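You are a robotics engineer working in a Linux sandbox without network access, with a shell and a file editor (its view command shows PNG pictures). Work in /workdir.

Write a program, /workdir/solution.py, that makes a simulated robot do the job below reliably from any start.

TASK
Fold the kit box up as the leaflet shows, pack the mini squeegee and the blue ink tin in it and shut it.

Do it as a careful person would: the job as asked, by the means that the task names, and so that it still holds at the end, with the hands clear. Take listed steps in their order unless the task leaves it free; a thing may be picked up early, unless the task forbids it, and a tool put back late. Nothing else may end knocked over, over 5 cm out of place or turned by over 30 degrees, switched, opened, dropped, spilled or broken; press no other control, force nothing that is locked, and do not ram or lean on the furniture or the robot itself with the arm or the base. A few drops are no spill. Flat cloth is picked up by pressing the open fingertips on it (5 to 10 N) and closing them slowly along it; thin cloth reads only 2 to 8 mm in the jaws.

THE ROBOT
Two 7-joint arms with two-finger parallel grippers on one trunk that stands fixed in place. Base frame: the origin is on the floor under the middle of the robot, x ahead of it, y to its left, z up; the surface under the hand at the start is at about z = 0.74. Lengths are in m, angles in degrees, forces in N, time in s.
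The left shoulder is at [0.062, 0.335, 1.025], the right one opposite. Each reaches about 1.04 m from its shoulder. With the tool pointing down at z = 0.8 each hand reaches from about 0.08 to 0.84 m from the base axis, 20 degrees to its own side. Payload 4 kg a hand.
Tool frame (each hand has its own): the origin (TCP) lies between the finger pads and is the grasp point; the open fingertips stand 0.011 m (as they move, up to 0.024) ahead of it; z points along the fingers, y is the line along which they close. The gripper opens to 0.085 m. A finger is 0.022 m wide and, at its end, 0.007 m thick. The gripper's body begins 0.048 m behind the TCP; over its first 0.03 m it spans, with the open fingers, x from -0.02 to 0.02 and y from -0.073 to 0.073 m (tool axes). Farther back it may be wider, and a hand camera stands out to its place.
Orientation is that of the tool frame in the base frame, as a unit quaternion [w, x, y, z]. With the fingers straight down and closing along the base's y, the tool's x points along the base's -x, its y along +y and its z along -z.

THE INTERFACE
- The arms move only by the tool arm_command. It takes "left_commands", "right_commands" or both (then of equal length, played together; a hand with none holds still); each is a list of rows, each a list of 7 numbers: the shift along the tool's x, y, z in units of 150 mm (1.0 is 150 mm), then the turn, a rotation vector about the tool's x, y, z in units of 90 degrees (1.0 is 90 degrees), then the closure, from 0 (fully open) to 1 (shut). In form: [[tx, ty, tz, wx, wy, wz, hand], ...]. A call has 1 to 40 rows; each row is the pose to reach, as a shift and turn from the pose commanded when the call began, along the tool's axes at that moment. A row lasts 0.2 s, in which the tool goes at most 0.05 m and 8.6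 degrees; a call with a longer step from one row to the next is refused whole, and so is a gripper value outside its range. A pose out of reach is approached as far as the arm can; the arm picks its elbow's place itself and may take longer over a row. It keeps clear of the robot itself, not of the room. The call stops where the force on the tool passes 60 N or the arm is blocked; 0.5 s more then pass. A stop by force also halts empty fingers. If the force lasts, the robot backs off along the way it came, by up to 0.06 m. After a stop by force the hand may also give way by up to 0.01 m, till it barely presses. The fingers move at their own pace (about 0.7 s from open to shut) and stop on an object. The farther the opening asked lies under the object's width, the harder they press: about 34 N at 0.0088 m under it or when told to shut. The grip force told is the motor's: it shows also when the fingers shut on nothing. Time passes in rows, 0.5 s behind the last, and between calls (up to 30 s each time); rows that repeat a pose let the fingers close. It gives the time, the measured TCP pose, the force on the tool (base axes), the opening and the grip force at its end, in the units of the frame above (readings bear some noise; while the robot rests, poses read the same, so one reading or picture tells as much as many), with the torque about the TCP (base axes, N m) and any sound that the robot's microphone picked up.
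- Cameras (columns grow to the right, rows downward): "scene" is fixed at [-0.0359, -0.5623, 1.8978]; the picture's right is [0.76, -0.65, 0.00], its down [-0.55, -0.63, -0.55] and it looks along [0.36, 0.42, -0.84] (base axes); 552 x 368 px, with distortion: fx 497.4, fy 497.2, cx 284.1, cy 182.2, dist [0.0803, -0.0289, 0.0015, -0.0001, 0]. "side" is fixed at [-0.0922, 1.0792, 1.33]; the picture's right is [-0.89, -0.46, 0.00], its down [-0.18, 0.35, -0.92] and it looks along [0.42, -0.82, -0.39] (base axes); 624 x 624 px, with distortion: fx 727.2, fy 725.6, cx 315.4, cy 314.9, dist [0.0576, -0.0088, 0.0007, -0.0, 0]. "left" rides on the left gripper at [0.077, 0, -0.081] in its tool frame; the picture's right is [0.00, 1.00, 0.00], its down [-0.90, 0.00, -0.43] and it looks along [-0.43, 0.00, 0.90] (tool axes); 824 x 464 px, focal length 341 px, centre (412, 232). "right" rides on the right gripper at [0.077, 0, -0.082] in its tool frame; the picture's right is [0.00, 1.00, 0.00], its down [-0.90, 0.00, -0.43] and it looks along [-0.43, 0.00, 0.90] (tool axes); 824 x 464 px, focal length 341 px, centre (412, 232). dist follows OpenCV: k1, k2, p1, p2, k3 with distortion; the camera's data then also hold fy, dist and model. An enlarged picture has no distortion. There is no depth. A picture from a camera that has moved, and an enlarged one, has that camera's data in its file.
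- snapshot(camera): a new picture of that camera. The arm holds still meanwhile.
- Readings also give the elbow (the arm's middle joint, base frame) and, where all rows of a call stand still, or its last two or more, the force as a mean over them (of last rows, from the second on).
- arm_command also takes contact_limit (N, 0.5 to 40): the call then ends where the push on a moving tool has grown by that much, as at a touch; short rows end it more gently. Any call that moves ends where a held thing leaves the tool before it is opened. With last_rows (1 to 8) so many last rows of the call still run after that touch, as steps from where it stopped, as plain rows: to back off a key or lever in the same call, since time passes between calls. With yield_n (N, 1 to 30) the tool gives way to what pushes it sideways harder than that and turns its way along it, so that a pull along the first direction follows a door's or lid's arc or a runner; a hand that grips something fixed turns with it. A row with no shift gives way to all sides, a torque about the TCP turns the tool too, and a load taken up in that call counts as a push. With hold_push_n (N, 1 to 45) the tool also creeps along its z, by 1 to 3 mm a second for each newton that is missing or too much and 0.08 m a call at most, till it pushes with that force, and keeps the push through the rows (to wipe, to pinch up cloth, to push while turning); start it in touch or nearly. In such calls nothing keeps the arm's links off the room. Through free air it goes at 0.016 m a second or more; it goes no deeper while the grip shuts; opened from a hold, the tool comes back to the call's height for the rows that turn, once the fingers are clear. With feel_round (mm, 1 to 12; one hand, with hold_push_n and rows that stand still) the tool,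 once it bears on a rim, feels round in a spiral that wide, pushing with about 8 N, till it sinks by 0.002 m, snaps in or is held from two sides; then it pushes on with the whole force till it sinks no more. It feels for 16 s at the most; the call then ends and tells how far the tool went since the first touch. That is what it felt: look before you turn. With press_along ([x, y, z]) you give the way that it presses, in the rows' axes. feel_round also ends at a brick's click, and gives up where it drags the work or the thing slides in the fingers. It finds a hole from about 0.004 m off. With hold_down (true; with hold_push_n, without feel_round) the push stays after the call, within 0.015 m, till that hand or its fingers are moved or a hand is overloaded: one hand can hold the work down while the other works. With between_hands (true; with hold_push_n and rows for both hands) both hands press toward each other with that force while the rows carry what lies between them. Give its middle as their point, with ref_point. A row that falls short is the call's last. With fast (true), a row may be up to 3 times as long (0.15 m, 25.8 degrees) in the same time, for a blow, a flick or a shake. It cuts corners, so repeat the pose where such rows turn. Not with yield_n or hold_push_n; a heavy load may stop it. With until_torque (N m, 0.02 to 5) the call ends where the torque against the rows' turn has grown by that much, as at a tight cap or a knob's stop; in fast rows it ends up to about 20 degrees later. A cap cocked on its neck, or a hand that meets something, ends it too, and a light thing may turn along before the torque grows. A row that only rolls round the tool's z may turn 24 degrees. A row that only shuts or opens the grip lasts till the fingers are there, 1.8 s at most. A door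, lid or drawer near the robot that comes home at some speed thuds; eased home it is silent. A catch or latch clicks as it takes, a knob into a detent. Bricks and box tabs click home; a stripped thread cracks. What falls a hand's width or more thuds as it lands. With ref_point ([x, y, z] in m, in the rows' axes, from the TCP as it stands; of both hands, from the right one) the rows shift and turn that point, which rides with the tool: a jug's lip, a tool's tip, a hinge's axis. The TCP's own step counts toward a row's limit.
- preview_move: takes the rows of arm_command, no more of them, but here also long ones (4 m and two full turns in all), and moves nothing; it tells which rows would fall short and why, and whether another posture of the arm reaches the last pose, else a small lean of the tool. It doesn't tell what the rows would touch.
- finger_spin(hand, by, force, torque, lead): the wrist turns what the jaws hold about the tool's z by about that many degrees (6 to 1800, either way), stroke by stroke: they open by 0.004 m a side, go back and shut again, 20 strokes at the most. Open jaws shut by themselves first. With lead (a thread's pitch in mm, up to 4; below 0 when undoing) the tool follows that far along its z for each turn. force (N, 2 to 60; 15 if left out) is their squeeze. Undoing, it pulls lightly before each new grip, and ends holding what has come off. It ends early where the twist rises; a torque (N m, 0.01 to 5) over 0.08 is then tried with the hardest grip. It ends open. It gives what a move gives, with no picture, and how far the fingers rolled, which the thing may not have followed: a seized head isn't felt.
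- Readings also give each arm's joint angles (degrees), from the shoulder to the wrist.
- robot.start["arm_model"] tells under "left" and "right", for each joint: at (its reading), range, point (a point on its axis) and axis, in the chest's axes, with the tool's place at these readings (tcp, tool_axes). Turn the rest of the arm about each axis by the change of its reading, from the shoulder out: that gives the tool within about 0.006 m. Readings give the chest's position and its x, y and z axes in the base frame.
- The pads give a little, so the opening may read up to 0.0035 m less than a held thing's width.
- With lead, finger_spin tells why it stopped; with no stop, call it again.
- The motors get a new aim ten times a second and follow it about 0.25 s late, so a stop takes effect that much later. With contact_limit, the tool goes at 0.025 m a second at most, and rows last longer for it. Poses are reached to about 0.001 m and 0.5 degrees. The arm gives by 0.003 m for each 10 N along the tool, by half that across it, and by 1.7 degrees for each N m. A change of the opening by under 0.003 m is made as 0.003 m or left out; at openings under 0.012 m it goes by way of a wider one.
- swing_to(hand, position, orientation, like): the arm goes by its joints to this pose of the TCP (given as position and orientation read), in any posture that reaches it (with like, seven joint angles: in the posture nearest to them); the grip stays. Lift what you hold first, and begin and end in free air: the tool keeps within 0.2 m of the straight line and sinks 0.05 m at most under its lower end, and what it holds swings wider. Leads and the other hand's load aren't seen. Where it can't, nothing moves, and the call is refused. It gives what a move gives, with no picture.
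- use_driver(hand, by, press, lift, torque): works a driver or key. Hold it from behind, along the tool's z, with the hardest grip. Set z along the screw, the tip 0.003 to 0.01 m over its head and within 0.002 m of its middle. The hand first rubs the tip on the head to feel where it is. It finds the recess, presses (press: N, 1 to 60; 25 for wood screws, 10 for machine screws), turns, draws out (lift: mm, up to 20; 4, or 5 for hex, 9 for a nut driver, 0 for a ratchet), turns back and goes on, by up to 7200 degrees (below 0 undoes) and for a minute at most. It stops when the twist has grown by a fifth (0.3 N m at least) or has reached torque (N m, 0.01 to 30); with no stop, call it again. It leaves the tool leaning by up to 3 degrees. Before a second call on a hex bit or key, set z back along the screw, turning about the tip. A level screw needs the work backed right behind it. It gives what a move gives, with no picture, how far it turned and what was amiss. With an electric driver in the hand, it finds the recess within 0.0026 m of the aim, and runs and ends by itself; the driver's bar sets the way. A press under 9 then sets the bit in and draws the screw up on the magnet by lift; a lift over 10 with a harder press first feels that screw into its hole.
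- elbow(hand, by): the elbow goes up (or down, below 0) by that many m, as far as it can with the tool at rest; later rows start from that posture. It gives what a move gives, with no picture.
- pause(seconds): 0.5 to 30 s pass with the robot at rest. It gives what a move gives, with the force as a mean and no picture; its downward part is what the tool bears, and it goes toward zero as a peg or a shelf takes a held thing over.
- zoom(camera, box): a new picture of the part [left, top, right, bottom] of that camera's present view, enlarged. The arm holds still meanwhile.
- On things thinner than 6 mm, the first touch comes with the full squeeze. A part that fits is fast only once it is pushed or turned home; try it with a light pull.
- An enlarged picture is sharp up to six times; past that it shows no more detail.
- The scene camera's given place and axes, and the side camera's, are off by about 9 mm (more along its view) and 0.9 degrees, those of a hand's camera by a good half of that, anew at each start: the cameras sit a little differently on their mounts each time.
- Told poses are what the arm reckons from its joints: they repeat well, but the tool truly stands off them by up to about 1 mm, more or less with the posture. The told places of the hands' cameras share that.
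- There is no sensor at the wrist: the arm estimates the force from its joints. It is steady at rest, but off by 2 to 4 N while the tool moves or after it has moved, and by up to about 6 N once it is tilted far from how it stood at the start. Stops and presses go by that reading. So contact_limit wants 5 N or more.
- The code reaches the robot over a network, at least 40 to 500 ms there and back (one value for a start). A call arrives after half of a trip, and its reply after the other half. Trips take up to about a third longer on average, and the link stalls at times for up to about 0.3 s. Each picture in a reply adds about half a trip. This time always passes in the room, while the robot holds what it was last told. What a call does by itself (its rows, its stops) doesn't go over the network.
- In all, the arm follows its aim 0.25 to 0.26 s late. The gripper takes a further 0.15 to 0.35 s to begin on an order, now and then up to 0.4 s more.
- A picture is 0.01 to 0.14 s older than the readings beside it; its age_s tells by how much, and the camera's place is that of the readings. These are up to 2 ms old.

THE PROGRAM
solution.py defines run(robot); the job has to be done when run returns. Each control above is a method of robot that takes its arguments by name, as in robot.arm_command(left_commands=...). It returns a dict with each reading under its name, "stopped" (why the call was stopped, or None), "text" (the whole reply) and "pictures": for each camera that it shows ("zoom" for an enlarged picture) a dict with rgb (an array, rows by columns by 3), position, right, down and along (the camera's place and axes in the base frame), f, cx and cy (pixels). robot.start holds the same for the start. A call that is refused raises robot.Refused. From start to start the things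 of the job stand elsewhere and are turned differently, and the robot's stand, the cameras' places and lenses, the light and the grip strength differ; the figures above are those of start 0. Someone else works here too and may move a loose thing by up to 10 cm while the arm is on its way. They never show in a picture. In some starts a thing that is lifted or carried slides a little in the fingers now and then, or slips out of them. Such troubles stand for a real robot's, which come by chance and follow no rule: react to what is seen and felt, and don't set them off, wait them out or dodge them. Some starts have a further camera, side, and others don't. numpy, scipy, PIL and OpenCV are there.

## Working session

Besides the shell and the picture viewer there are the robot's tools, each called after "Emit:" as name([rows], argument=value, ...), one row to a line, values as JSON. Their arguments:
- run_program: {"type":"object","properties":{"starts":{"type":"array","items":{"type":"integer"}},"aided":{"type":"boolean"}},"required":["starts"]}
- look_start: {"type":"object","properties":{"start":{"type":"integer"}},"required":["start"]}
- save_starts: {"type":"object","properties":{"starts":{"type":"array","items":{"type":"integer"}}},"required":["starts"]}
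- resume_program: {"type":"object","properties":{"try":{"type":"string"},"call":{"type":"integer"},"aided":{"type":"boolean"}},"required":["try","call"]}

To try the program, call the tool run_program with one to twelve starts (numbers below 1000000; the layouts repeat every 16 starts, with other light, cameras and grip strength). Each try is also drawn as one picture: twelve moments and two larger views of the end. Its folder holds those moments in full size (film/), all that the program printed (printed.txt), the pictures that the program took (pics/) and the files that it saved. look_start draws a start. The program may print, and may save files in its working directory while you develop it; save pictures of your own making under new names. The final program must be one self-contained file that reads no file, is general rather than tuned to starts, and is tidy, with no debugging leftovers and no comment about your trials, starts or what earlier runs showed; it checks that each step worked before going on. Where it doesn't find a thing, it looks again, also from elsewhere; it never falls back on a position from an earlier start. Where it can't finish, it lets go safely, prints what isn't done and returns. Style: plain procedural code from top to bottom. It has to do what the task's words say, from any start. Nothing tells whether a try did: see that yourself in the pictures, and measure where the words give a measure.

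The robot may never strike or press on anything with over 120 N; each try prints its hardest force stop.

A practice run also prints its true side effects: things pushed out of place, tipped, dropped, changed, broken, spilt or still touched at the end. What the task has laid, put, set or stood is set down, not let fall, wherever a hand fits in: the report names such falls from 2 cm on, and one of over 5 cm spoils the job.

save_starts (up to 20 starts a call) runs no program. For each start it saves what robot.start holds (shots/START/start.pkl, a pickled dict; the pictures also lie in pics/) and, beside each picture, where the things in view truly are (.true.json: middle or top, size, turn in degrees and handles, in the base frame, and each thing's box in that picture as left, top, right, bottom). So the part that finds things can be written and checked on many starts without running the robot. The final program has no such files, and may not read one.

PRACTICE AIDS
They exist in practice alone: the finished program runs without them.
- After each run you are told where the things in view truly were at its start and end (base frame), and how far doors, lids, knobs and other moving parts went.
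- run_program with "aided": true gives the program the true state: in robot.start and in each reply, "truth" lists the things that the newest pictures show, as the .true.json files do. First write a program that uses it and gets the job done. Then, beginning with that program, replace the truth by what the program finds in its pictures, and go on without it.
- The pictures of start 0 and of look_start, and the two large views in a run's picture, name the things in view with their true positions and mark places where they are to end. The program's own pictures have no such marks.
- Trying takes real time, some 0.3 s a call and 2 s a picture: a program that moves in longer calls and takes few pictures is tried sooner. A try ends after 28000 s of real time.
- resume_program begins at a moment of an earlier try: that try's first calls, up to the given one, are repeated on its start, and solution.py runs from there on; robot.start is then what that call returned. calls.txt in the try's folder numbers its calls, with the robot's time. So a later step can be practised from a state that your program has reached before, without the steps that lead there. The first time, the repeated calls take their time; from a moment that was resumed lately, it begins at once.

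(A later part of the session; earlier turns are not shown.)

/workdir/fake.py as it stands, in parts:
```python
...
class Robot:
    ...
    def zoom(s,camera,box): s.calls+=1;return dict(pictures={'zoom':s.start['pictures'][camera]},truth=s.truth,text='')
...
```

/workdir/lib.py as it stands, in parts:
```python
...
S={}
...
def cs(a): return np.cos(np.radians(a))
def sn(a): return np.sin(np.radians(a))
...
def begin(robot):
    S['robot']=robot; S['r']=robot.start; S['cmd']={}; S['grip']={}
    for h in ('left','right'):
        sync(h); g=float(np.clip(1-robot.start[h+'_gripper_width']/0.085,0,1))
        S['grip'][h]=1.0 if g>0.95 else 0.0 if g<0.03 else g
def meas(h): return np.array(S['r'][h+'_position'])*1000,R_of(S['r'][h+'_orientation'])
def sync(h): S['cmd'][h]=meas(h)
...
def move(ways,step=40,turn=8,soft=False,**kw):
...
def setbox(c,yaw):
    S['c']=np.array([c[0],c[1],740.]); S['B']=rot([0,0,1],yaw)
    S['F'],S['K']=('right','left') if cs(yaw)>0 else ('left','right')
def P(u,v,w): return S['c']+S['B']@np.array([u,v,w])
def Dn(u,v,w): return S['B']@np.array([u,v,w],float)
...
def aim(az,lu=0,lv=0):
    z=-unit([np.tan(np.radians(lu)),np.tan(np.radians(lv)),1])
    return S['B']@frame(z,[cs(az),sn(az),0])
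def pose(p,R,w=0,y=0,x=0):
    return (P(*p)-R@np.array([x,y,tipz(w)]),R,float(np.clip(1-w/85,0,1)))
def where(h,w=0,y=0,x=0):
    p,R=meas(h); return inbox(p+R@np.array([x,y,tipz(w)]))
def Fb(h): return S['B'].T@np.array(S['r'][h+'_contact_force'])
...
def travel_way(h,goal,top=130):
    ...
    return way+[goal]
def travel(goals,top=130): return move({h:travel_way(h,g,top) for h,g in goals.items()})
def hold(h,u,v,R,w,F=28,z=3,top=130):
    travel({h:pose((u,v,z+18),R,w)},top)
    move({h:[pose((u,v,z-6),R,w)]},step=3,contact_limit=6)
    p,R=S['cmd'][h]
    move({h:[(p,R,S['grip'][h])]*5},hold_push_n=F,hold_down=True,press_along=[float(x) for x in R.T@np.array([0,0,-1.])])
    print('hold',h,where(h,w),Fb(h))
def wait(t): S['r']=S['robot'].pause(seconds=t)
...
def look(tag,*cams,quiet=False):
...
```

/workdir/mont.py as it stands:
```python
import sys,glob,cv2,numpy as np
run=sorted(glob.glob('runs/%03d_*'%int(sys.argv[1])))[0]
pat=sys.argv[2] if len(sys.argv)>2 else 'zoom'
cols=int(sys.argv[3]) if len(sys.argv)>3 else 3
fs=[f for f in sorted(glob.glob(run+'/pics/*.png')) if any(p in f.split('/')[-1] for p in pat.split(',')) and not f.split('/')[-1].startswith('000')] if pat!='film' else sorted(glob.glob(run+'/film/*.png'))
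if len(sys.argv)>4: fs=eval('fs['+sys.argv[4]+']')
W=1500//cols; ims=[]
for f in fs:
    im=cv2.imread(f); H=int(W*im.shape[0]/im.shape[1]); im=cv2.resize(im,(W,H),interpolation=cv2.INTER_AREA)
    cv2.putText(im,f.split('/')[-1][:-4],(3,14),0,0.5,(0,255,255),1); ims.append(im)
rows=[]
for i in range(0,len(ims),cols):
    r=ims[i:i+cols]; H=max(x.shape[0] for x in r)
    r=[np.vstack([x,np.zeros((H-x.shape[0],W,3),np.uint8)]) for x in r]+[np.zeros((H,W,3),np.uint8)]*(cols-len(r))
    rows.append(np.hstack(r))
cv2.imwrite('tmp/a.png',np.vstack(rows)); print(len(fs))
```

Emit:
run_program(starts=[12], aided=true)

```text
start 12: the program ran to its end; ended at 138 s after 47 calls; force stops 0; side effects: kit is still touched; picture: runs/014_start12/film.png
truly, at the start (base frame, m): kit box middle [0.476, 0.139, 0.741], turned -8.0 degrees; mini squeegee middle [0.454, -0.241, 0.748], turned -89.0 degrees; kit box inside top [0.477, 0.141, 0.743], turned -8.0 degrees; blue ink tin middle [0.452, -0.135, 0.748], turned -110.0 degrees; kit box back wall middle [0.49, 0.239, 0.741], turned to -0.0 degrees (shut 90.0, open 0.0); kit box lid middle [0.503, 0.334, 0.741], turned to 0.0 degrees (shut 90.0, open 0.0); kit box left back ear middle [0.375, 0.251, 0.741], turned to 0.0 degrees (shut 90.0, open 0.0); kit box right back ear middle [0.604, 0.221, 0.741], turned to 0.0 degrees (shut 90.0, open 0.0); kit box left lid wing middle [0.4, 0.351, 0.741], turned to 0.0 degrees (shut 90.0, open 0.0); kit box right lid wing middle [0.606, 0.323, 0.741], turned to 0.0 degrees (shut 90.0, open 0.0); kit box left side middle [0.362, 0.155, 0.741], turned to -0.0 degrees (shut 90.0, open 0.0); kit box right side middle [0.591, 0.124, 0.741], turned to -0.0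 degrees (shut 90.0, open 0.0); kit box lid flap middle [0.515, 0.424, 0.741], turned to -0.0 degrees (shut 90.0, open 0.0); kit box front wall middle [0.463, 0.039, 0.741], turned to -0.0 degrees (shut 90.0, open 0.0); kit box inner wall middle [0.454, -0.024, 0.741], turned to -0.0 degrees (shut 90.0, open 0.0); kit box left front ear middle [0.349, 0.058, 0.741], turned to -0.0 degrees (shut 90.0, open 0.0)
truly, at the end (base frame, m): kit box middle [0.477, 0.138, 0.741], turned -8.0 degrees; mini squeegee middle [0.454, -0.241, 0.748], turned -89.0 degrees; kit box inside top [0.478, 0.139, 0.743], turned -8.0 degrees; blue ink tin middle [0.452, -0.135, 0.748], turned -110.0 degrees; kit box back wall middle [0.491, 0.238, 0.741], turned to 0.2 degrees (shut 90.0, open 0.0); kit box left back ear middle [0.376, 0.25, 0.745], turned to 0.1 degrees (shut 90.0, open 0.0); kit box left side middle [0.363, 0.153, 0.745], turned to 7.3 degrees (shut 90.0, open 0.0); kit box right back ear middle [0.604, 0.219, 0.749], turned to 0.1 degrees (shut 90.0, open 0.0); kit box left front ear middle [0.35, 0.057, 0.745], turned to -0.0 degrees (shut 90.0, open 0.0); kit box front wall middle [0.464, 0.038, 0.742], turned to -0.0 degrees (shut 90.0, open 0.0); kit box wall top middle [0.459, 0.006, 0.742], turned to -0.0 degrees (shut 90.0, open 0.0); kit box lid middle [0.504, 0.332, 0.742], turned to -0.1 degrees (shut 90.0, open 0.0); kit box right side middle [0.591, 0.122, 0.749], turned to 15.4 degrees (shut 90.0, open 0.0); kit box inner wall middle [0.455, -0.026, 0.742], turned to -0.0 degrees (shut 90.0, open 0.0); kit box left lid wing middle [0.402, 0.35, 0.742], turned to 0.0 degrees (shut 90.0, open 0.0); kit box right lid wing middle [0.607, 0.321, 0.742], turned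 to -0.0 degrees (shut 90.0, open 0.0)
truly, parts that move: kit box back wall turns from 90 (shut) to 0 (open) degrees: -0 at the start, -0 to 0.2 on the way, 0.2 at the end; kit box lid turns from 90 (shut) to 0 (open) degrees: 0 at the start, -0.1 to 0 on the way, -0.1 at the end; kit box left back ear turns from 90 (shut) to 0 (open) degrees: 0 at the start, 0 to 0.1 on the way, 0.1 at the end; kit box right back ear turns from 90 (shut) to 0 (open) degrees: 0 at the start, 0 to 0.1 on the way, 0.1 at the end; kit box left lid wing turns from 90 (shut) to 0 (open) degrees: 0 at the start, 0 to 0 on the way, 0 at the end; kit box right lid wing turns from 90 (shut) to 0 (open) degrees: 0 at the start, 0 to 0 on the way, -0 at the end; kit box left side turns from 90 (shut) to 0 (open) degrees: -0 at the start, -0 to 7.3 on the way, 7.3 at the end; kit box right side turns from 90 (shut) to 0 (open) degrees: -0 at the start, -0 to 15.4 on the way, 15.4 at the end
   start t=0  [476.4 139.2] -7.6 tilt 0
hold left [15.5 47.5  9.3] [-5.1  3.1 28.7]
    t=18  [476.4 139.3] -7.7 tilt 0
   touch z 2.5 edge -1.2 [-7.4 -0.1  2.4]
   end [-56.3 -19.9  33.2] [ 0.7 -0.7  0. ]
   held t=44 ls=7 [477.2 138.8] -7.5 tilt 0
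   side t=48 ls=7 [477.3 138.8] -7.5 tilt 0
hold left [-9.9 47.8  9.4] [-3.6  2.1 27.9]
    t=60 ls=7 [477.  138.8] -7.5 tilt 0
   touch z 2.2 edge -1.6 [ 7.2  1.4 -0.2]
   end [ 56.1 -20.2  32.9] [0.3 0.6 0.1]
   held t=86 ls=7 rs=15 [476.7 138. ] -7.8 tilt 0
   side t=90 ls=7 rs=15 [476.8 138. ] -7.9 tilt 0
   held t=111 ls=7 rs=15 [477. 138.] -8.0 tilt 0
   ear t=115 ls=7 rs=15 [477. 138.] -8.0 tilt 0
   held t=133 ls=7 rs=15 [477.4 137.8] -7.8 tilt 0
   ear t=137 ls=7 rs=15 [477.4 137.8] -7.8 tilt 0
```

```bash
cd /workdir; head -12 runs/014_start12/log.txt; sed -n 8,14p runs/014_start12/calls.txt
cat >> lib.py <<'E'
def project(cam,p):
    d=np.atleast_2d(p)-cam['position']; x=d@cam['right']/(d@cam['along']); y=d@cam['down']/(d@cam['along'])
    return np.c_[cam['cx']+cam['f']*x,cam['cy']+cam['f']*y]
def closeup(cam,at,half=30):
    p,R=meas(cam)
    c=dict(position=p+R@np.array([77,0,-81]),right=R@[0,1,0],down=R@[-0.9023,0,-0.431],along=R@[-0.431,0,0.9023],f=341,cx=412,cy=232)
    x,y=project(c,P(*at))[0]; h=min(400,half*341/((P(*at)-c['position'])@c['along']))
    x=np.clip(x,h,824-h); y=np.clip(y,h*0.563,464-h*0.563)
    r=S['robot'].zoom(camera=cam,box=[int(x-h),int(y-h*0.563),int(x+h),int(y+h*0.563)])
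    if 'truth' in r: return {x['name'][8:]:x['now'] for x in r['truth'] if abs(x.get('now',0))>0.5}
E
cat > e1.py <<'E'
def run(robot):
    begin(robot)
    setbox((476.4,139.3),-7.7)
    h='right';hinge=np.array([-86.4,-20]);out=np.array([-1,0]);R=aim(-90,-4,-10);w=60;length=58.3
    y=np.sign(R[:,1]@Dn(*out,0))*w/2
    f=lambda d,z: pose((*(hinge+out*d),z),R,w,y)
    z=where(h,w,y)[2]-0.3
    move({h:[f(length+3,z),f(length-6.5,z)]},step=4,soft=True)
    print(where(h,w,y),Fb(h),S['r']['right_gripper_width'],closeup('left',(-140,-20,5)))
    for a in range(5,41,5):
        move({h:[f((length-6.5)*cs(a),z+(length-6.5*a/90)*sn(a))]},step=7,soft=True)
        print(a,where(h,w,y),Fb(h),S['r']['right_gripper_width'],closeup('left',(-86-58*cs(a),-20,58*sn(a))))
E
cat lib.py steps.py e1.py > solution.py
```

```text
9.2 right [   0.2 -173.3  217.6] 0.3 [1.5 0.5 0.8] 0.0605 [  37.2   24.9    7.5   92.5  -13.2   57.2 -121.6] None
13.9 left [15.  61.4 37.3] 0.4 [ 0.9 -1.1  1.6] 0.0425 [-19.2  52.4 -17.1 101.3 -36.5  45.4 135.1] None
16.0 left [15.  61.6 26.5] 13.1 [-0.8 -0.7  2.1] 0.0425 [-19.3  53.7 -17.3 101.3 -36.5  44.1 135.7] stopped in row 6 (left hand): the force on the tool changed by as much as was asked; the commanded pose now lies on the row's line, as far along as the tool got
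17.8 left [15.7 61.3 25.6] 1.2 [-5.1  3.1 28.7] 0.0437 [-19.3  54.2 -17.3 100.6 -36.1  44.8 135.5] None
21.6 right [-121.2  -23.1   33.7] 0.2 [-0.4 -0.3 -0.2] 0.0601 [  61.7   44.6    7.1   97.5  -12.    27.8 -144.3] None
24.3 right [-121.4  -23.    22.6] 8.9 [ 0.5  1.3 -0.3] 0.0605 [  61.5   45.8    6.8   97.6  -12.4   26.5 -143.8] stopped in row 10 (right hand): the force on the tool changed by as much as was asked; the commanded pose now lies on the row's line, as far along as the tool got
25.9 right [-114.5  -23.4   21.6] 5.1 [-7.4 -0.1  2.4] 0.0612 [  59.8   46.4    6.1   96.2  -12.6   28.2 -142.5] None
31.3 right [-27.5 -23.   52.8] 0.6 [ 0.7 -0.7  0. ] 0.0605 [  51.9   47.1    6.8   86.   -12.5   37.6 -135.8] None
47.6 right [-92.7 -22.8 109.5] 0.4 [ 1.3  0.9 -0.6] 0.0605 [  59.3   38.5    8.6   91.3  -10.7   40.6 -142.8] None
50.8 right [  -0.1 -153.5  147. ] 0.8 [ 1.3 -0.6 -1. ] 0.0601 [  38.1   31.8    6.5   95.6  -15.1   47.4 -120.4] None
52.1 left [13.7 61.2 94.6] 64.0 [1.1 0.4 1.2] 0.0417 [-19.4  45.4 -17.7 101.  -34.6  50.9 129.3] stopped in row 3 (left hand): the held thing left the tool; the commanded pose is now the measured one
58.2 left [-10.6  62.   26.4] 13.7 [-0.4  0.1  2.7] 0.0417 [-22.2  52.9 -19.9 106.  -35.8  40.8 136.9] stopped in row 27 (left hand): the force on the tool changed by as much as was asked; the commanded pose now lies on the row's line, as far along as the tool got
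8 18.5 s snapshot
9 21.6 s arm_command
10 24.3 s arm_command
11 25.9 s arm_command
12 31.3 s arm_command
13 44.1 s pause
14 44.3 s snapshot
```

Emit:
resume_program(try="runs/014_start12", call=10, aided=true)

```text
start 12: the program ran to its end; ended at 38 s after 18 calls; force stops 0; side effects: kit is still touched; picture: runs/015_start12/film.png
truly, at the start (base frame, m): kit box middle [0.476, 0.139, 0.741], turned -8.0 degrees; mini squeegee middle [0.454, -0.241, 0.748], turned -89.0 degrees; kit box inside top [0.477, 0.141, 0.743], turned -8.0 degrees; blue ink tin middle [0.452, -0.135, 0.748], turned -110.0 degrees; kit box back wall middle [0.49, 0.239, 0.741], turned to -0.0 degrees (shut 90.0, open 0.0); kit box lid middle [0.503, 0.334, 0.741], turned to 0.0 degrees (shut 90.0, open 0.0); kit box left back ear middle [0.375, 0.251, 0.741], turned to 0.0 degrees (shut 90.0, open 0.0); kit box right back ear middle [0.604, 0.221, 0.741], turned to 0.0 degrees (shut 90.0, open 0.0); kit box left lid wing middle [0.4, 0.351, 0.741], turned to 0.0 degrees (shut 90.0, open 0.0); kit box right lid wing middle [0.606, 0.323, 0.741], turned to 0.0 degrees (shut 90.0, open 0.0); kit box left side middle [0.362, 0.155, 0.741], turned to -0.0 degrees (shut 90.0, open 0.0); kit box right side middle [0.591, 0.124, 0.741], turned to -0.0 degrees (shut 90.0, open 0.0); kit box lid flap middle [0.515, 0.424, 0.741], turned to -0.0 degrees (shut 90.0, open 0.0); kit box front wall middle [0.463, 0.039, 0.741], turned to -0.0 degrees (shut 90.0, open 0.0); kit box inner wall middle [0.454, -0.024, 0.741], turned to -0.0 degrees (shut 90.0, open 0.0); kit box left front ear middle [0.349, 0.058, 0.741], turned to -0.0 degrees (shut 90.0, open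 0.0)
truly, at the end (base frame, m): kit box middle [0.478, 0.138, 0.741], turned -7.0 degrees; mini squeegee middle [0.454, -0.241, 0.748], turned -89.0 degrees; kit box inside top [0.478, 0.14, 0.743], turned -7.0 degrees; blue ink tin middle [0.452, -0.135, 0.748], turned -110.0 degrees; kit box back wall middle [0.491, 0.238, 0.741], turned to 0.1 degrees (shut 90.0, open 0.0); kit box left side middle [0.363, 0.153, 0.742], turned to 0.1 degrees (shut 90.0, open 0.0); kit box left front ear middle [0.351, 0.056, 0.742], turned to -0.0 degrees (shut 90.0, open 0.0); kit box right back ear middle [0.605, 0.221, 0.742], turned to 0.1 degrees (shut 90.0, open 0.0); kit box right side middle [0.593, 0.124, 0.742], turned to 0.1 degrees (shut 90.0, open 0.0); kit box left back ear middle [0.376, 0.25, 0.742], turned to 0.1 degrees (shut 90.0, open 0.0); kit box lid middle [0.503, 0.333, 0.742], turned to -0.1 degrees (shut 90.0, open 0.0); kit box front wall middle [0.465, 0.039, 0.742], turned to -0.0 degrees (shut 90.0, open 0.0); kit box wall top middle [0.461, 0.006, 0.742], turned to -0.0 degrees (shut 90.0, open 0.0); kit box right lid wing middle [0.606, 0.323, 0.742], turned to 0.0 degrees (shut 90.0, open 0.0); kit box inner wall middle [0.457, -0.025, 0.742], turned to -0.0 degrees (shut 90.0, open 0.0); kit box left lid wing middle [0.4, 0.35, 0.742], turned to -0.0 degrees (shut 90.0, open 0.0)
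truly, parts that move: kit box back wall turns from 90 (shut) to 0 (open) degrees: -0 at the start, -0 to 0.1 on the way, 0.1 at the end; kit box lid turns from 90 (shut) to 0 (open) degrees: 0 at the start, -0.1 to 0 on the way, -0.1 at the end; kit box left back ear turns from 90 (shut) to 0 (open) degrees: 0 at the start, 0 to 0.1 on the way, 0.1 at the end; kit box right back ear turns from 90 (shut) to 0 (open) degrees: 0 at the start, 0 to 0.1 on the way, 0.1 at the end; kit box left lid wing turns from 90 (shut) to 0 (open) degrees: 0 at the start, 0 to 0 on the way, -0 at the end; kit box right lid wing turns from 90 (shut) to 0 (open) degrees: 0 at the start, 0 to 0 on the way, 0 at the end; kit box left side turns from 90 (shut) to 0 (open) degrees: -0 at the start, -0 to 11.7 on the way, 0.1 at the end; kit box right side turns from 90 (shut) to 0 (open) degrees: -0 at the start, -0 to 0.1 on the way, 0.1 at the end
[-143.6  -20.2    2.4] [-7.3  0.   3.7] 0.0612 {}
5 [-142.9  -20.6    5.9] [-5.7 -0.1 -0.4] 0.0612 {'left side': 3.4}
10 [-142.   -21.    10.3] [-5.3 -0.5  0.1] 0.0612 {'left side': 7.7}
15 [-141.   -21.2   14.2] [-5.6 -0.4 -2. ] 0.0608 {'left side': 11.7}
20 [-134.7  -20.3   21.9] [ 1.3 -1.  -0.4] 0.0605 {}
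25 [-133.1  -20.1   26.2] [ 1.3 -0.8 -0.2] 0.0605 {}
30 [-131.3  -20.3   30.4] [ 1.  -0.1  0.1] 0.0605 {}
35 [-128.3  -20.    33.8] [0.6 0.2 0. ] 0.0605 {}
40 [-126.1  -20.8   37.5] [0.7 0.8 0.1] 0.0605 {}
```

```bash
cd /workdir; python3 mont.py 15 zoom 3
```

```text
9
```

View /workdir/tmp/a.png

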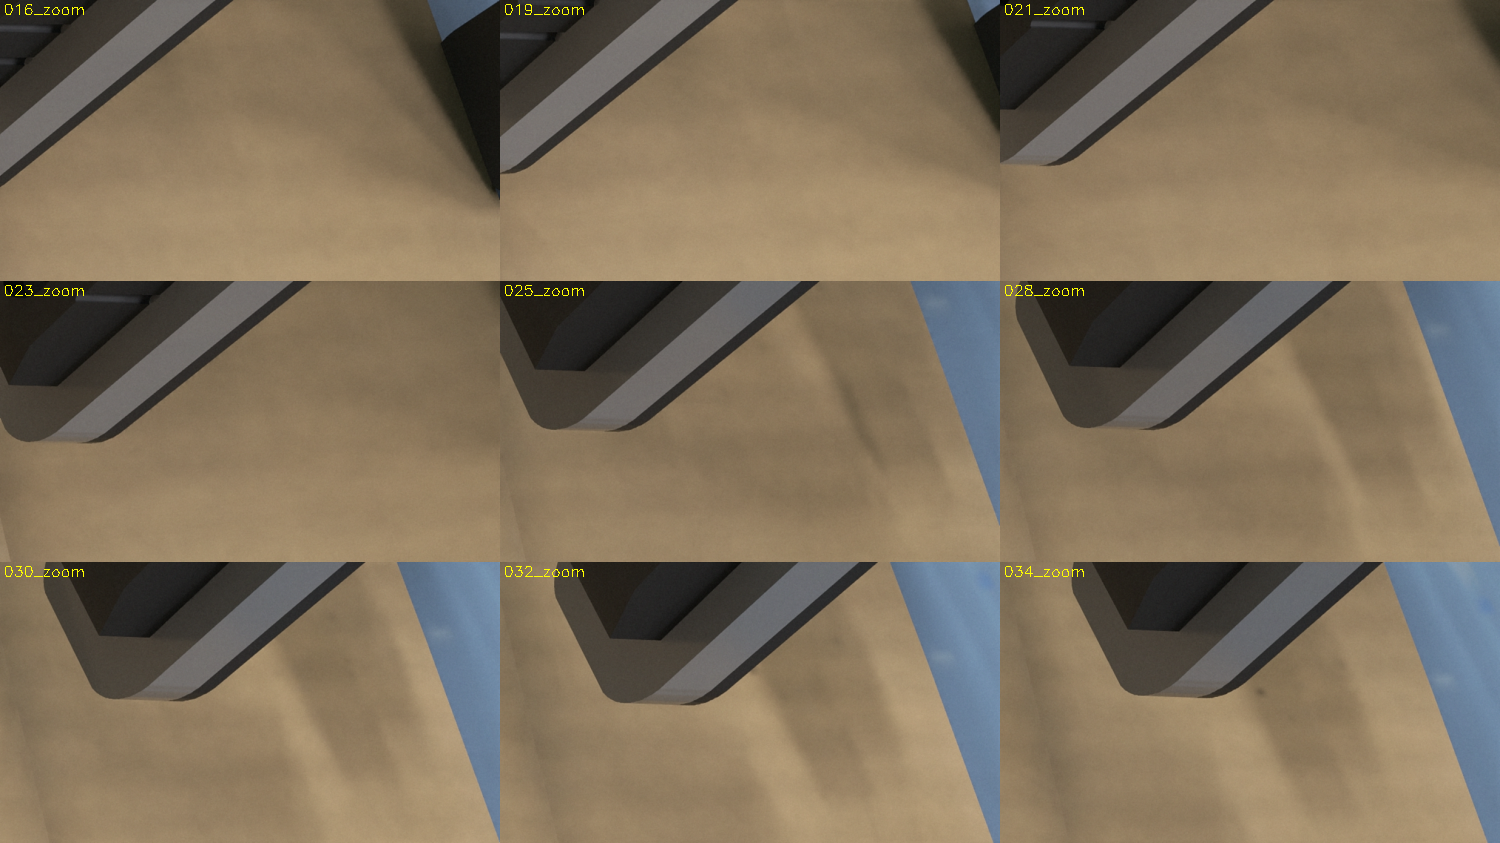

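```bash
cd /workdir; python3 - <<'E'
s=open('lib.py').read()
s=s.replace('''def travel(goals,top=130): return move({h:travel_way(h,g,top) for h,g in goals.items()})''','''def travel(goals,top=130):
    for _ in range(3):
        stop=move({h:travel_way(h,g,top) for h,g in goals.items()})
        if not stop or 'left the tool' not in stop: return stop''')
open('lib.py','w').write(s)
E
cat > steps.py <<'E'
def other(h): return 'left' if h=='right' else 'right'
def lift_edge(h,hinge,out,length,R,w,upto=70,top=130):
    hinge=np.array(hinge,float); out=np.array(out,float)
    y=np.sign(R[:,1]@Dn(*out,0))*w/2
    f=lambda d,z: pose((*(hinge+out*d),z),R,w,y)
    d_of=lambda: (where(h,w,y)[:2]-hinge)@out
    travel({h:f(length+5,14)},top)
    move({h:[f(length+5,-6)]},step=2,contact_limit=6)
    z=where(h,w,y)[2]-0.3
    move({h:[f(length+3,z),f(length-6.5,z)]},step=4,soft=True)
    print('   touch z %.1f edge %.1f'%(z,d_of()-length),Fb(h))
    move({h:[f((length-6.5)*cs(a),z+length*sn(a)) for a in range(5,31,5)]},step=7,soft=True)
    print('   at30 edge %.1f'%(d_of()-length*cs(30)),Fb(h))
    move({h:[f(length+3,z+length*sn(25)),f(length+5,z+1),f(length-5.5,z+1)]+[f((length-5)*cs(a),z+1+(length-5*a/90)*sn(a)-length*sn(12)) for a in range(15,upto+1,5)]},step=7,soft=True)
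    print('   up',where(h,w,y),Fb(h))
    return f
def raise_flap(h,hinge,out,length,R,w,final,dwell,r=44,top=130):
    f=lift_edge(h,hinge,out,length,R,w,70,top)
    move({h:[f(r*cs(b)+1.5*sn(b),1.5+r*sn(b)-1.5*cs(b)) for b in np.linspace(90,final,int((final-90)/8)+2)]},step=7,soft=True)
    print('   end',Fb(h))
    wait(dwell); look('held',other(h))
    move({h:[f(r*cs(b)+1.5*sn(b),4+(r+4)*sn(b)-1.5*cs(b)) for b in np.linspace(final,80,6)]+[f(35,55),f(35,90)]},step=15)
def sides(W):
    H=other(W); t=1 if W==S['K'] else -1
    for s in (-1,1):
        hold(H,-s*15,-t*48,aim(t*90,0,-t*40),42)
        look('',H,'scene')
        raise_flap(W,(s*86.4,t*30),(s,0),58.3,aim(t*90,s*4,0),70,135,12)
        look('side',H,'scene')
        if s<0: travel({W:pose((0,t*170,130),aim(t*90,0,0),70)})
def ear(h,s,t,final=150,z=20,r=46):
    R=aim(t*90,0,t*10)
    def f(a,z,gap=0):
        n=np.array([s*cs(a),t*sn(a)]); e=np.array([-s*sn(a),t*cs(a)])
        half=max(abs(n[0])*13.5+abs(n[1])*7.5,abs(n[0])*6.5+abs(n[1])*11)
        return pose((*(np.array([s*94,t*68.3])+e*r+n*(half+1.5+gap)),z),R,0)
    travel({h:f(0,z,18)},100)
    move({h:[f(a,z) for a in np.linspace(0,final,16)]},step=10)
    wait(10); look('held',other(h))
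    move({h:[f(a,z) for a in np.linspace(final,70,8)]+[f(70,100)]},step=15)
def ears(W):
    t=1 if W==S['K'] else -1
    for s in (1,-1):
        ear(W,s,t); look('ear',other(W),'scene')
E
cat > e1.py <<'E'
def run(robot):
    begin(robot)
    look('start','left','scene')
    travel({'left':pose((0,170,200),aim(90,0,0),70)})
    sides('left')
    ears('left')
E
cat lib.py steps.py e1.py > solution.py;  python3 fake.py 12 2>&1 | grep "FAKE\|rror\|line"
```

```text
   FAKE call 14 t=30 {} gap 20
   FAKE call 17 t=44 {} gap 19
   FAKE call 31 t=67 {} gap 20
   FAKE call 34 t=81 {} gap 19
FAKE done 50 120
```

Emit:
run_program(starts=[12], aided=true)

```text
start 12: the program ran to its end; ended at 144 s after 51 calls; force stops 0; side effects: kit is still touched; picture: runs/016_start12/film.png
truly, at the start (base frame, m): kit box middle [0.476, 0.139, 0.741], turned -8.0 degrees; mini squeegee middle [0.454, -0.241, 0.748], turned -89.0 degrees; kit box inside top [0.477, 0.141, 0.743], turned -8.0 degrees; blue ink tin middle [0.452, -0.135, 0.748], turned -110.0 degrees; kit box back wall middle [0.49, 0.239, 0.741], turned to -0.0 degrees (shut 90.0, open 0.0); kit box lid middle [0.503, 0.334, 0.741], turned to 0.0 degrees (shut 90.0, open 0.0); kit box left back ear middle [0.375, 0.251, 0.741], turned to 0.0 degrees (shut 90.0, open 0.0); kit box right back ear middle [0.604, 0.221, 0.741], turned to 0.0 degrees (shut 90.0, open 0.0); kit box left lid wing middle [0.4, 0.351, 0.741], turned to 0.0 degrees (shut 90.0, open 0.0); kit box right lid wing middle [0.606, 0.323, 0.741], turned to 0.0 degrees (shut 90.0, open 0.0); kit box left side middle [0.362, 0.155, 0.741], turned to -0.0 degrees (shut 90.0, open 0.0); kit box right side middle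 [0.591, 0.124, 0.741], turned to -0.0 degrees (shut 90.0, open 0.0); kit box lid flap middle [0.515, 0.424, 0.741], turned to -0.0 degrees (shut 90.0, open 0.0); kit box front wall middle [0.463, 0.039, 0.741], turned to -0.0 degrees (shut 90.0, open 0.0); kit box inner wall middle [0.454, -0.024, 0.741], turned to -0.0 degrees (shut 90.0, open 0.0); kit box left front ear middle [0.349, 0.058, 0.741], turned to -0.0 degrees (shut 90.0, open 0.0)
truly, at the end (base frame, m): kit box middle [0.481, 0.142, 0.741], turned -8.0 degrees; mini squeegee middle [0.454, -0.241, 0.748], turned -89.0 degrees; kit box inside top [0.481, 0.144, 0.743], turned -8.0 degrees; blue ink tin middle [0.452, -0.135, 0.748], turned -110.0 degrees; kit box front wall middle [0.466, 0.043, 0.742], turned to 0.1 degrees (shut 90.0, open 0.0); kit box wall top middle [0.462, 0.011, 0.742], turned to -0.0 degrees (shut 90.0, open 0.0); kit box left front ear middle [0.372, 0.06, 0.769], turned to 0.0 degrees (shut 90.0, open 0.0); kit box left back ear middle [0.423, 0.221, 0.778], turned to 88.0 degrees (shut 90.0, open 0.0); kit box left side middle [0.386, 0.156, 0.769], turned to 71.1 degrees (shut 90.0, open 0.0); kit box inner wall middle [0.457, -0.021, 0.742], turned to -0.0 degrees (shut 90.0, open 0.0); kit box right front ear middle [0.56, 0.032, 0.769], turned to -0.0 degrees (shut 90.0, open 0.0); kit box right side middle [0.574, 0.129, 0.769], turned to 73.6 degrees (shut 90.0, open 0.0); kit box back wall middle [0.495, 0.242, 0.741], turned to 0.0 degrees (shut 90.0, open 0.0); kit box right back ear middle [0.557, 0.202, 0.778], turned to 86.4 degrees (shut 90.0, open 0.0); kit box left lid wing middle [0.407, 0.355, 0.741], turned to 0.0 degrees (shut 90.0, open 0.0); kit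 box lid middle [0.509, 0.337, 0.742], turned to -0.0 degrees (shut 90.0, open 0.0)
truly, parts that move: kit box back wall turns from 90 (shut) to 0 (open) degrees: -0 at the start, -0 to -0 on the way, 0 at the end; kit box lid turns from 90 (shut) to 0 (open) degrees: 0 at the start, 0 to 0 on the way, -0 at the end; kit box left back ear turns from 90 (shut) to 0 (open) degrees: 0 at the start, 0 to 148.1 on the way, 88 at the end; kit box right back ear turns from 90 (shut) to 0 (open) degrees: 0 at the start, 0 to 146.5 on the way, 86.4 at the end; kit box left lid wing turns from 90 (shut) to 0 (open) degrees: 0 at the start, 0 to 0 on the way, 0 at the end; kit box right lid wing turns from 90 (shut) to 0 (open) degrees: 0 at the start, 0 to 0 on the way, 0 at the end; kit box left side turns from 90 (shut) to 0 (open) degrees: -0 at the start, -0 to 128.1 on the way, 71.1 at the end; kit box right side turns from 90 (shut) to 0 (open) degrees: -0 at the start, -0 to 132.4 on the way, 73.6 at the end
   start t=0  [476.4 139.2] -7.6 tilt 0
hold right [ 16.4 -47.6   9.3] [-2.2 -8.7 29.3]
    t=18  [476.4 139.4] -7.6 tilt 0
   touch z 0.5 edge -1.5 [-4.5  0.3  3. ]
   at30 edge -4.6 [0.9 0.4 0.8]
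   up [-116.   32.   44.] [-14.6   4.3  13.8]
   end [-0.5 -1.1  3.1]
   held t=50 ls=128 [480.9 140.4] -8.6 tilt 0
   side t=53 ls=75 [481.1 140.4] -8.6 tilt 0
hold right [-14.5 -47.1   9.3] [-1.9 -7.2 27.6]
    t=64 ls=75 [480.2 140.1] -8.7 tilt 0
   touch z -1.2 edge -1.8 [8.8 1.1 0.8]
   at30 edge -2.8 [7.1 0.3 2.4]
   up [106.2  29.3  41.5] [3.7 0.6 2.9]
   end [ 2.7 -0.5  2.1]
   held t=94 ls=75 rs=132 [479.9 142. ] -8.1 tilt 0
   side t=98 ls=75 rs=78 [480. 142.] -8.0 tilt 0
   held t=116 ls=75 rbe=146 rs=74 [480.4 142.2] -8.3 tilt 0
   ear t=120 ls=75 rbe=86 rs=74 [480.4 142.2] -8.3 tilt 0
   held t=138 lbe=148 ls=71 rbe=86 rs=74 [480.5 142.5] -8.3 tilt 0
   ear t=143 lbe=88 ls=71 rbe=86 rs=74 [480.5 142.5] -8.3 tilt 0
```

```bash
cd /workdir; python3 - <<'E'
s=open('steps.py').read()
a=s.index('def lift_edge');b=s.index('def raise_flap')
s=s[:a]+'''def lift_edge(h,hinge,out,length,R,w,upto=70,top=130,first=24):
    hinge=np.array(hinge,float); out=np.array(out,float)
    y=np.sign(R[:,1]@Dn(*out,0))*w/2
    f=lambda d,z: pose((*(hinge+out*d),z),R,w,y)
    d_of=lambda: (where(h,w,y)[:2]-hinge)@out
    travel({h:f(length+5,14)},top)
    move({h:[f(length+5,-6)]},step=2,contact_limit=6)
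    z=where(h,w,y)[2]-0.3; F0=Fb(h)[:2]@out
    move({h:[f(length+3,z),f(length-6.5,z)]},step=4,soft=True)
    e=d_of()-length; push=Fb(h)[:2]@out
    lag=np.clip((6.5+e)*9/max(push,1),6,11)
    print('   touch z %.1f edge %.1f lag %.1f'%(z,e,lag),Fb(h))
    move({h:[f(e+(length-lag)*cs(a),z+length*sn(a)) for a in np.linspace(0,first,7)]},step=7,soft=True)
    print('   stage1 edge %.1f'%(d_of()-length*cs(first)),Fb(h))
    e=np.clip(d_of()-length*cs(first),e-1.5,e)
    move({h:[f(length+3,z+length*sn(first-4)),f(length+5,z+1),f(e+length-5,z+1)]+[f(e+(length-np.interp(a,[10,40],[5,3]))*cs(a),z+length*sn(a)-5) for a in range(10,upto+1,5)]},step=7,soft=True)
    print('   up',where(h,w,y),Fb(h))
    return f
'''+s[b:]
s+='''
def chain(t1,t3,r,off=0):
    t2=(t1+t3)/2
    d=58.3*cs(t1)+6.7*cs(t2)+r*cs(t3)+off*sn(t3); w=1.5+58.3*sn(t1)+6.7*sn(t2)+r*sn(t3)-off*cs(t3)
    return np.array([0,-71.6-d,w])
def hold_between(h):
    t=1 if h==S['K'] else -1
    hold(h,0,t*35,aim(0 if S['B'][0,0]>0 else 180,0,t*35),0,35)
def front_up():
    F,K=S['F'],S['K']; az=0 if S['B'][0,0]>0 else 180
    R=aim(az,0,-4)
    f=lift_edge(F,(0,-133.3),(0,-1),59.5,R,70,70,first=36)
    move({F:[f(10,48),f(3,42)]},step=7)
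    look('inner',K)
    g=lambda t1,t3,w: pose(chain(t1,t3,36),aim(az,0,t3-90),w)
    move({F:[pose(chain(0,90,36,1.5),aim(az,0,0),70,np.sign(R[:,1]@Dn(0,-1,0))*35)]})
    for w in (55,40,25,12):
        move({F:[pose(chain(0,90,36,1.5),aim(az,0,0),w,np.sign(R[:,1]@Dn(0,-1,0))*w/2)]*2})
    move({F:[g(0,90,0)]*5})
    print('   grip',S['r'][F+'_gripper_width'],Fb(F))
    move({F:[g(t,90,0) for t in range(5,91,5)]},step=10)
    print('   up',Fb(F)); wait(5)
    look('front',K,'scene')
    move({F:[g(t,90,0) for t in range(85,59,-5)]},step=10)
    p,R,_=g(60,90,0)
    move({F:[(p,R,0.3)]})
    move({F:[(p+[0,0,45],R,0.3)]})
    look('free',K,'scene')
def roll_over():
    F,K=S['F'],S['K']; az=0 if S['B'][0,0]>0 else 180
    sy=np.sign(aim(az)[:,1]@Dn(0,1,0))
    A=lambda p,tilt,w,dy=0: pose(p,aim(az,0,-tilt),w,sy*(w/2+dy))
    travel({F:A((0,-150,95),30,85,6.5)},130)
    move({F:[A(chain(t1,t3,30,1.5),30,85,np.interp(t3,[140,170],[6.5,0])) for t1,t3 in ((50,75),(62,95),(72,115),(80,135),(85,155),(88,170),(89,180))]},step=7)
    print('   over',Fb(F)); look('over',K,'scene')
    def pinch(t3,tilt,extra=0):
        p=chain(90,t3,30,1.5); p[1]=-64.9+30*sn(t3-90)-1.5*cs(t3-90); p[2]=59.8+30*cs(t3-90)+1.5*sn(t3-90)
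        return A(p,tilt,(p[1]+73.1)/cs(tilt)+extra)
    move({F:[pinch(180,30,e) for e in (35,30,25,20,15,10,5,0,0,0)]},step=7)
    print('   pinch',Fb(F),S['r'][F+'_gripper_width']); look('pinch',K,'scene')
    for seq in (((190,29),(200,27),(210,25),(220,22),(230,19),(240,15)),((248,11),(255,6),(262,3)),((270,0),)):
        move({F:[pinch(t3,tilt) for t3,tilt in seq for _ in (0,1)]},step=4,turn=3)
        print('   roll',Fb(F),S['r'][F+'_gripper_width'],S['r'][F+'_gripper_force']); look('roll',K,'scene')
    p,R,g=pinch(270,0)
    move({F:[(p,R,0.93)]*3})
    print('   squeeze',Fb(F),S['r'][F+'_gripper_width'],S['r'][F+'_gripper_force']); look('squeeze',K,'scene')
    move({F:[(p,R,0.5)]})
    move({F:[(p+[0,0,70],R,0.5)]})
    look('open',K,'scene','side')
'''
open('steps.py','w').write(s)
E
cat > e1.py <<'E'
def run(robot):
    begin(robot)
    look('start','right','scene')
    F,K=S['F'],S['K']
    travel({F:pose((0,-170,130),aim(-90,0,-10),0)})
    hold_between(K)
    look('',K,'scene')
    ears(F)
    front_up()
    roll_over()
E
cat lib.py steps.py e1.py > solution.py;  python3 fake.py 12 2>&1 | grep "FAKE\|rror\|line"
```

```text
FAKE done 68 109
```

Emit:
resume_program(try="runs/016_start12", call=49, aided=true)

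```text
start 12: the program ran to its end; ended at 281 s after 68 calls; force stops 0; side effects: kit is still touched; picture: runs/017_start12/film.png
truly, at the start (base frame, m): kit box middle [0.476, 0.139, 0.741], turned -8.0 degrees; mini squeegee middle [0.454, -0.241, 0.748], turned -89.0 degrees; kit box inside top [0.477, 0.141, 0.743], turned -8.0 degrees; blue ink tin middle [0.452, -0.135, 0.748], turned -110.0 degrees; kit box back wall middle [0.49, 0.239, 0.741], turned to -0.0 degrees (shut 90.0, open 0.0); kit box lid middle [0.503, 0.334, 0.741], turned to 0.0 degrees (shut 90.0, open 0.0); kit box left back ear middle [0.375, 0.251, 0.741], turned to 0.0 degrees (shut 90.0, open 0.0); kit box right back ear middle [0.604, 0.221, 0.741], turned to 0.0 degrees (shut 90.0, open 0.0); kit box left lid wing middle [0.4, 0.351, 0.741], turned to 0.0 degrees (shut 90.0, open 0.0); kit box right lid wing middle [0.606, 0.323, 0.741], turned to 0.0 degrees (shut 90.0, open 0.0); kit box left side middle [0.362, 0.155, 0.741], turned to -0.0 degrees (shut 90.0, open 0.0); kit box right side middle [0.591, 0.124, 0.741], turned to -0.0 degrees (shut 90.0, open 0.0); kit box lid flap middle [0.515, 0.424, 0.741], turned to -0.0 degrees (shut 90.0, open 0.0); kit box front wall middle [0.463, 0.039, 0.741], turned to -0.0 degrees (shut 90.0, open 0.0); kit box inner wall middle [0.454, -0.024, 0.741], turned to -0.0 degrees (shut 90.0, open 0.0); kit box left front ear middle [0.349, 0.058, 0.741], turned to -0.0 degrees (shut 90.0, open 0.0)
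truly, at the end (base frame, m): kit box middle [0.482, 0.14, 0.741], turned -8.0 degrees; mini squeegee middle [0.454, -0.241, 0.748], turned -89.0 degrees; kit box inside top [0.482, 0.142, 0.743], turned -8.0 degrees; blue ink tin middle [0.452, -0.135, 0.748], turned -110.0 degrees; kit box inner wall middle [0.471, 0.066, 0.819], turned to 19.5 degrees (shut 90.0, open 0.0); kit box back wall middle [0.497, 0.24, 0.742], turned to 0.6 degrees (shut 90.0, open 0.0); kit box wall top middle [0.468, 0.044, 0.796], turned to 54.6 degrees (shut 90.0, open 0.0); kit box right back ear middle [0.565, 0.199, 0.78], turned to 86.2 degrees (shut 90.0, open 0.0); kit box left back ear middle [0.419, 0.22, 0.781], turned to 87.8 degrees (shut 90.0, open 0.0); kit box front wall middle [0.47, 0.056, 0.767], turned to 62.0 degrees (shut 90.0, open 0.0); kit box right front ear middle [0.545, 0.065, 0.781], turned to 96.4 degrees (shut 90.0, open 0.0); kit box right side middle [0.581, 0.126, 0.768], turned to 63.4 degrees (shut 90.0, open 0.0); kit box left front ear middle [0.4, 0.087, 0.781], turned to 96.5 degrees (shut 90.0, open 0.0); kit box left side middle [0.383, 0.155, 0.767], turned to 62.6 degrees (shut 90.0, open 0.0); kit box lid middle [0.511, 0.334, 0.742], turned to -0.2 degrees (shut 90.0, open 0.0); kit box right lid wing middle [0.614, 0.322, 0.742], turned to 0.0 degrees (shut 90.0, open 0.0)
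truly, parts that move: kit box back wall turns from 90 (shut) to 0 (open) degrees: -0 at the start, -0 to 1.3 on the way, 0.6 at the end; kit box lid turns from 90 (shut) to 0 (open) degrees: 0 at the start, -0.2 to 0 on the way, -0.2 at the end; kit box left back ear turns from 90 (shut) to 0 (open) degrees: 0 at the start, 0 to 148.1 on the way, 87.8 at the end; kit box right back ear turns from 90 (shut) to 0 (open) degrees: 0 at the start, 0 to 146.5 on the way, 86.2 at the end; kit box left lid wing turns from 90 (shut) to 0 (open) degrees: 0 at the start, 0 to 0 on the way, 0 at the end; kit box right lid wing turns from 90 (shut) to 0 (open) degrees: 0 at the start, 0 to 0 on the way, 0 at the end; kit box left side turns from 90 (shut) to 0 (open) degrees: -0 at the start, -0 to 128.1 on the way, 62.6 at the end; kit box right side turns from 90 (shut) to 0 (open) degrees: -0 at the start, -0 to 132.4 on the way, 63.4 at the end
e=88 ls=71 rbe=86 rs=74 [480.5 142.5] -8.3 tilt 0
   !! off 150.6 right 14.2 [1.  0.5 0. ]
hold left [-0.  34.9  3.6] [-6.   1.7 36.7]
    t=160 lbe=88 ls=71 rbe=86 rs=74 [480.6 141.4] -8.3 tilt 0
   !! off 163.3 right 14.4 [1.3 0.6 4.2]
   !! off 167.5 right 15.4 [ 0.2 -0.9  1.8]
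   held t=178 lbe=88 ls=71 rbe=86 rfe=148 rs=64 [480.7 141.1] -8.4 tilt 0
   !! off 183.0 right 15.8 [-0.   0.8  0.3]
   ear t=183 lbe=88 ls=71 rbe=86 rfe=87 rs=63 [480.6 140.9] -8.5 tilt 0
   !! off 186.4 right 13.0 [ 0.4 -0.4  4.2]
   !! off 190.6 right 15.3 [ 1.8 -0.4  1.7]
   held t=201 lbe=88 lfe=150 ls=64 rbe=86 rfe=87 rs=63 [481.3 140.9] -8.4 tilt 0
   !! off 205.3 right 14.5 [ 0.2  0.9 -1.2]
   ear t=205 lbe=88 lfe=89 ls=64 rbe=86 rfe=87 rs=63 [481.4 140.8] -8.3 tilt 0
   !! off 210.6 right 13.6 [0.5 0.6 1.2]
   touch z 0.7 edge -1.2 lag 6.4 [ 1.3 -7.5  1.9]
   stage1 edge 1.0 [-0.2 -7.7  1.4]
   up [   0.6 -153.6   54.5] [-1.2 -5.2  6.4]
   inner t=223 fw=2 iw=64 lbe=88 lfe=89 ls=64 rbe=86 rfe=87 rs=63 wt=22 [481.3 140.9] -8.4 tilt 0
   grip 0.0027 [ 0.8 -3.1  1.5]
   up [ 1.7 -3.6 -4.7]
   front t=242 fw=88 lbe=88 lfe=89 ls=64 rbe=86 rfe=88 rs=63 wt=3 [481.6 141. ] -8.6 tilt 1
   free t=248 fw=48 iw=18 lbe=88 lfe=89 ls=64 rbe=86 rfe=87 rs=63 wt=8 [481.6 141. ] -8.6 tilt 0
   !! off 256.6 right 5.0 [-1.  -4.3  8.3]
   over [-1.  -4.3  8.3]
   over t=257 fw=101 iw=43 lbe=88 lfe=126 ls=66 rbe=86 rfe=126 rs=68 wt=19 [481.6 141. ] -8.6 tilt 0
   !! off 260.2 right 6.6 [-0.1 -5.4 13.1]
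   pinch [-0.1 -5.4 13.1] 0.0452
   pinch t=260 fw=103 iw=45 lbe=88 lfe=133 ls=68 rbe=86 rfe=133 rs=66 wt=21 [481.6 141. ] -8.6 tilt 0
   !! off 265.4 right 30.5 [-5.3  2.4 38.2]
   roll [-5.3  2.4 38.2] 0.0285 10.2
   roll t=265 fw=104 iw=47 lbe=88 lfe=143 ls=67 rbe=86 rfe=146 rs=71 wt=27 [481.7 141. ] -8.6 tilt 0
   !! off 269.6 right 34.4 [-4.1  7.4 39. ]
   roll [-4.1  7.4 39. ] 0.0144 7.2
   roll t=270 fw=105 iw=42 lbe=88 lfe=155 ls=70 rbe=86 rfe=155 rs=70 wt=40 [482.  140.7] -8.5 tilt 0
   !! off 271.8 right 35.1 [-2.2 11.5 38.4]
   roll [-2.2 11.5 38.4] 0.0129 15.8
   roll t=272 fw=104 iw=37 lbe=88 lfe=157 ls=70 rbe=86 rfe=157 rs=70 wt=46 [482.2 140.5] -8.3 tilt 0
   !! off 274.6 right 28.3 [-3.5  7.9 32.8]
   squeeze [-3.5  7.9 32.8] 0.0094 7.2
   squeeze t=275 fw=107 iw=2 lbe=88 lfe=166 ls=65 rbe=86 rfe=166 rs=65 wt=102 [482.3 140.4] -8.4 tilt 0
   !! off 278.3 right 34.6 [-1.4 -1.2  1.6]
   open t=280 fw=62 iw=20 lbe=88 lfe=96 ls=63 rbe=86 rfe=96 rs=63 wt=55 [482.3 140.1] -8.4 tilt 0
```

```bash
cd /workdir; python3 - <<'E'
s=open('lib.py').read()
s=s.replace('''def travel(goals,top=130):
''','''def let_go(h):
    p,R=S['cmd'][h]
    for _ in range(2):
        if not move({h:[(S['cmd'][h][0]+[0,0,30],R,S['grip'][h])]},soft=True): break
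    sync(h); S['held'].discard(h)
def travel(goals,top=130):
    for h in goals:
        if h in S['held']: let_go(h)
        elif np.linalg.norm(meas(h)[0]-S['cmd'][h][0])>2.5: sync(h)
''')
s=s.replace("    print('hold',h,where(h,w),Fb(h))","    S['held'].add(h); print('hold',h,where(h,w),Fb(h))")
s=s.replace("S['cmd']={}; S['grip']={}","S['cmd']={}; S['grip']={}; S['held']={h for h in ('left','right') if robot.start[h+'_contact_force'][2]>10}")
s=s.replace("F=28,z=3","F=40,z=3")
open('lib.py','w').write(s)
s=open('steps.py').read()
a=s.index('def raise_flap');b=s.index('def ear(')
s=s[:a]+'''def raise_flap(h,hinge,out,length,R,w,final,dwell,r=44,top=130):
    f=lift_edge(h,hinge,out,length,R,w,70,top)
    y=np.sign(R[:,1]@Dn(*out,0))*w/2
    at=lambda b: f(r*cs(b)+1.5*sn(b),1.5+r*sn(b)-1.5*cs(b))
    def angle():
        p=where(h,w,y); d=(p[:2]-hinge)@np.array(out)
        return np.degrees(np.arctan2(p[2]-1.5,d)+np.arcsin(1.5/np.hypot(d,p[2]-1.5)))
    b=final+4
    move({h:[at(b) for b in np.linspace(90,b,int((b-90)/8)+2)]},step=7,soft=True)
    for _ in range(3):
        print('   cmd %.0f got %.1f'%(b,angle()),Fb(h))
        if angle()>final-1 or Fb(h)[2]>22: break
        b+=min(10,1.8*(final-angle()))
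        move({h:[at(b)]},step=3,soft=True)
    wait(dwell); look('held',other(h))
    move({h:[f(r*cs(b)+1.5*sn(b),4+(r+4)*sn(b)-1.5*cs(b)) for b in np.linspace(final,80,6)]+[f(35,55),f(35,90)]},step=15)
def sides(W):
    H=other(W); t=1 if W==S['K'] else -1
    for s in (-1,1):
        hold(H,-s*22,-t*48,aim(t*90,0,-t*40),42)
        look('',H,'scene')
        raise_flap(W,(s*86.4,t*30),(s,0),58.3,aim(t*90,s*4,0),70,151,14)
        look('side',H,'scene')
        if s<0: travel({W:pose((0,t*170,130),aim(t*90,0,0),70)})
'''+s[b:]
s=s.replace("def ear(h,s,t,final=150,z=20,r=46):","def ear(h,s,t,final=150,z=10,r=46):").replace("s*94,t*68.3","s*87,t*68.3").replace("travel({h:f(0,z,18)},100)","travel({h:f(-40,z+8,14)},100)").replace("np.linspace(0,final,16)","np.linspace(-40,final,20)")
open('steps.py','w').write(s)
E
cat > e1.py <<'E'
def run(robot):
    begin(robot)
    look('start','left','scene')
    F,K=S['F'],S['K']
    travel({'left':pose((0,170,200),aim(90,0,0),70)})
    sides(K)
    ears(K)
    travel({K:pose((0,170,130),aim(90,0,10),0)})
    travel({F:pose((0,-170,130),aim(-90,0,-10),0)})
    hold_between(K)
    look('',K,'scene')
    ears(F)
    front_up()
    roll_over()
E
cat lib.py steps.py e1.py > solution.py;  python3 fake.py 12 2>&1 | grep "FAKE\|rror\|line"
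```

```text
   FAKE call 14 t=31 {} gap 18
   FAKE call 17 t=47 {} gap 19
   FAKE call 32 t=71 {} gap 18
   FAKE call 35 t=87 {} gap 19
FAKE done 119 237
```

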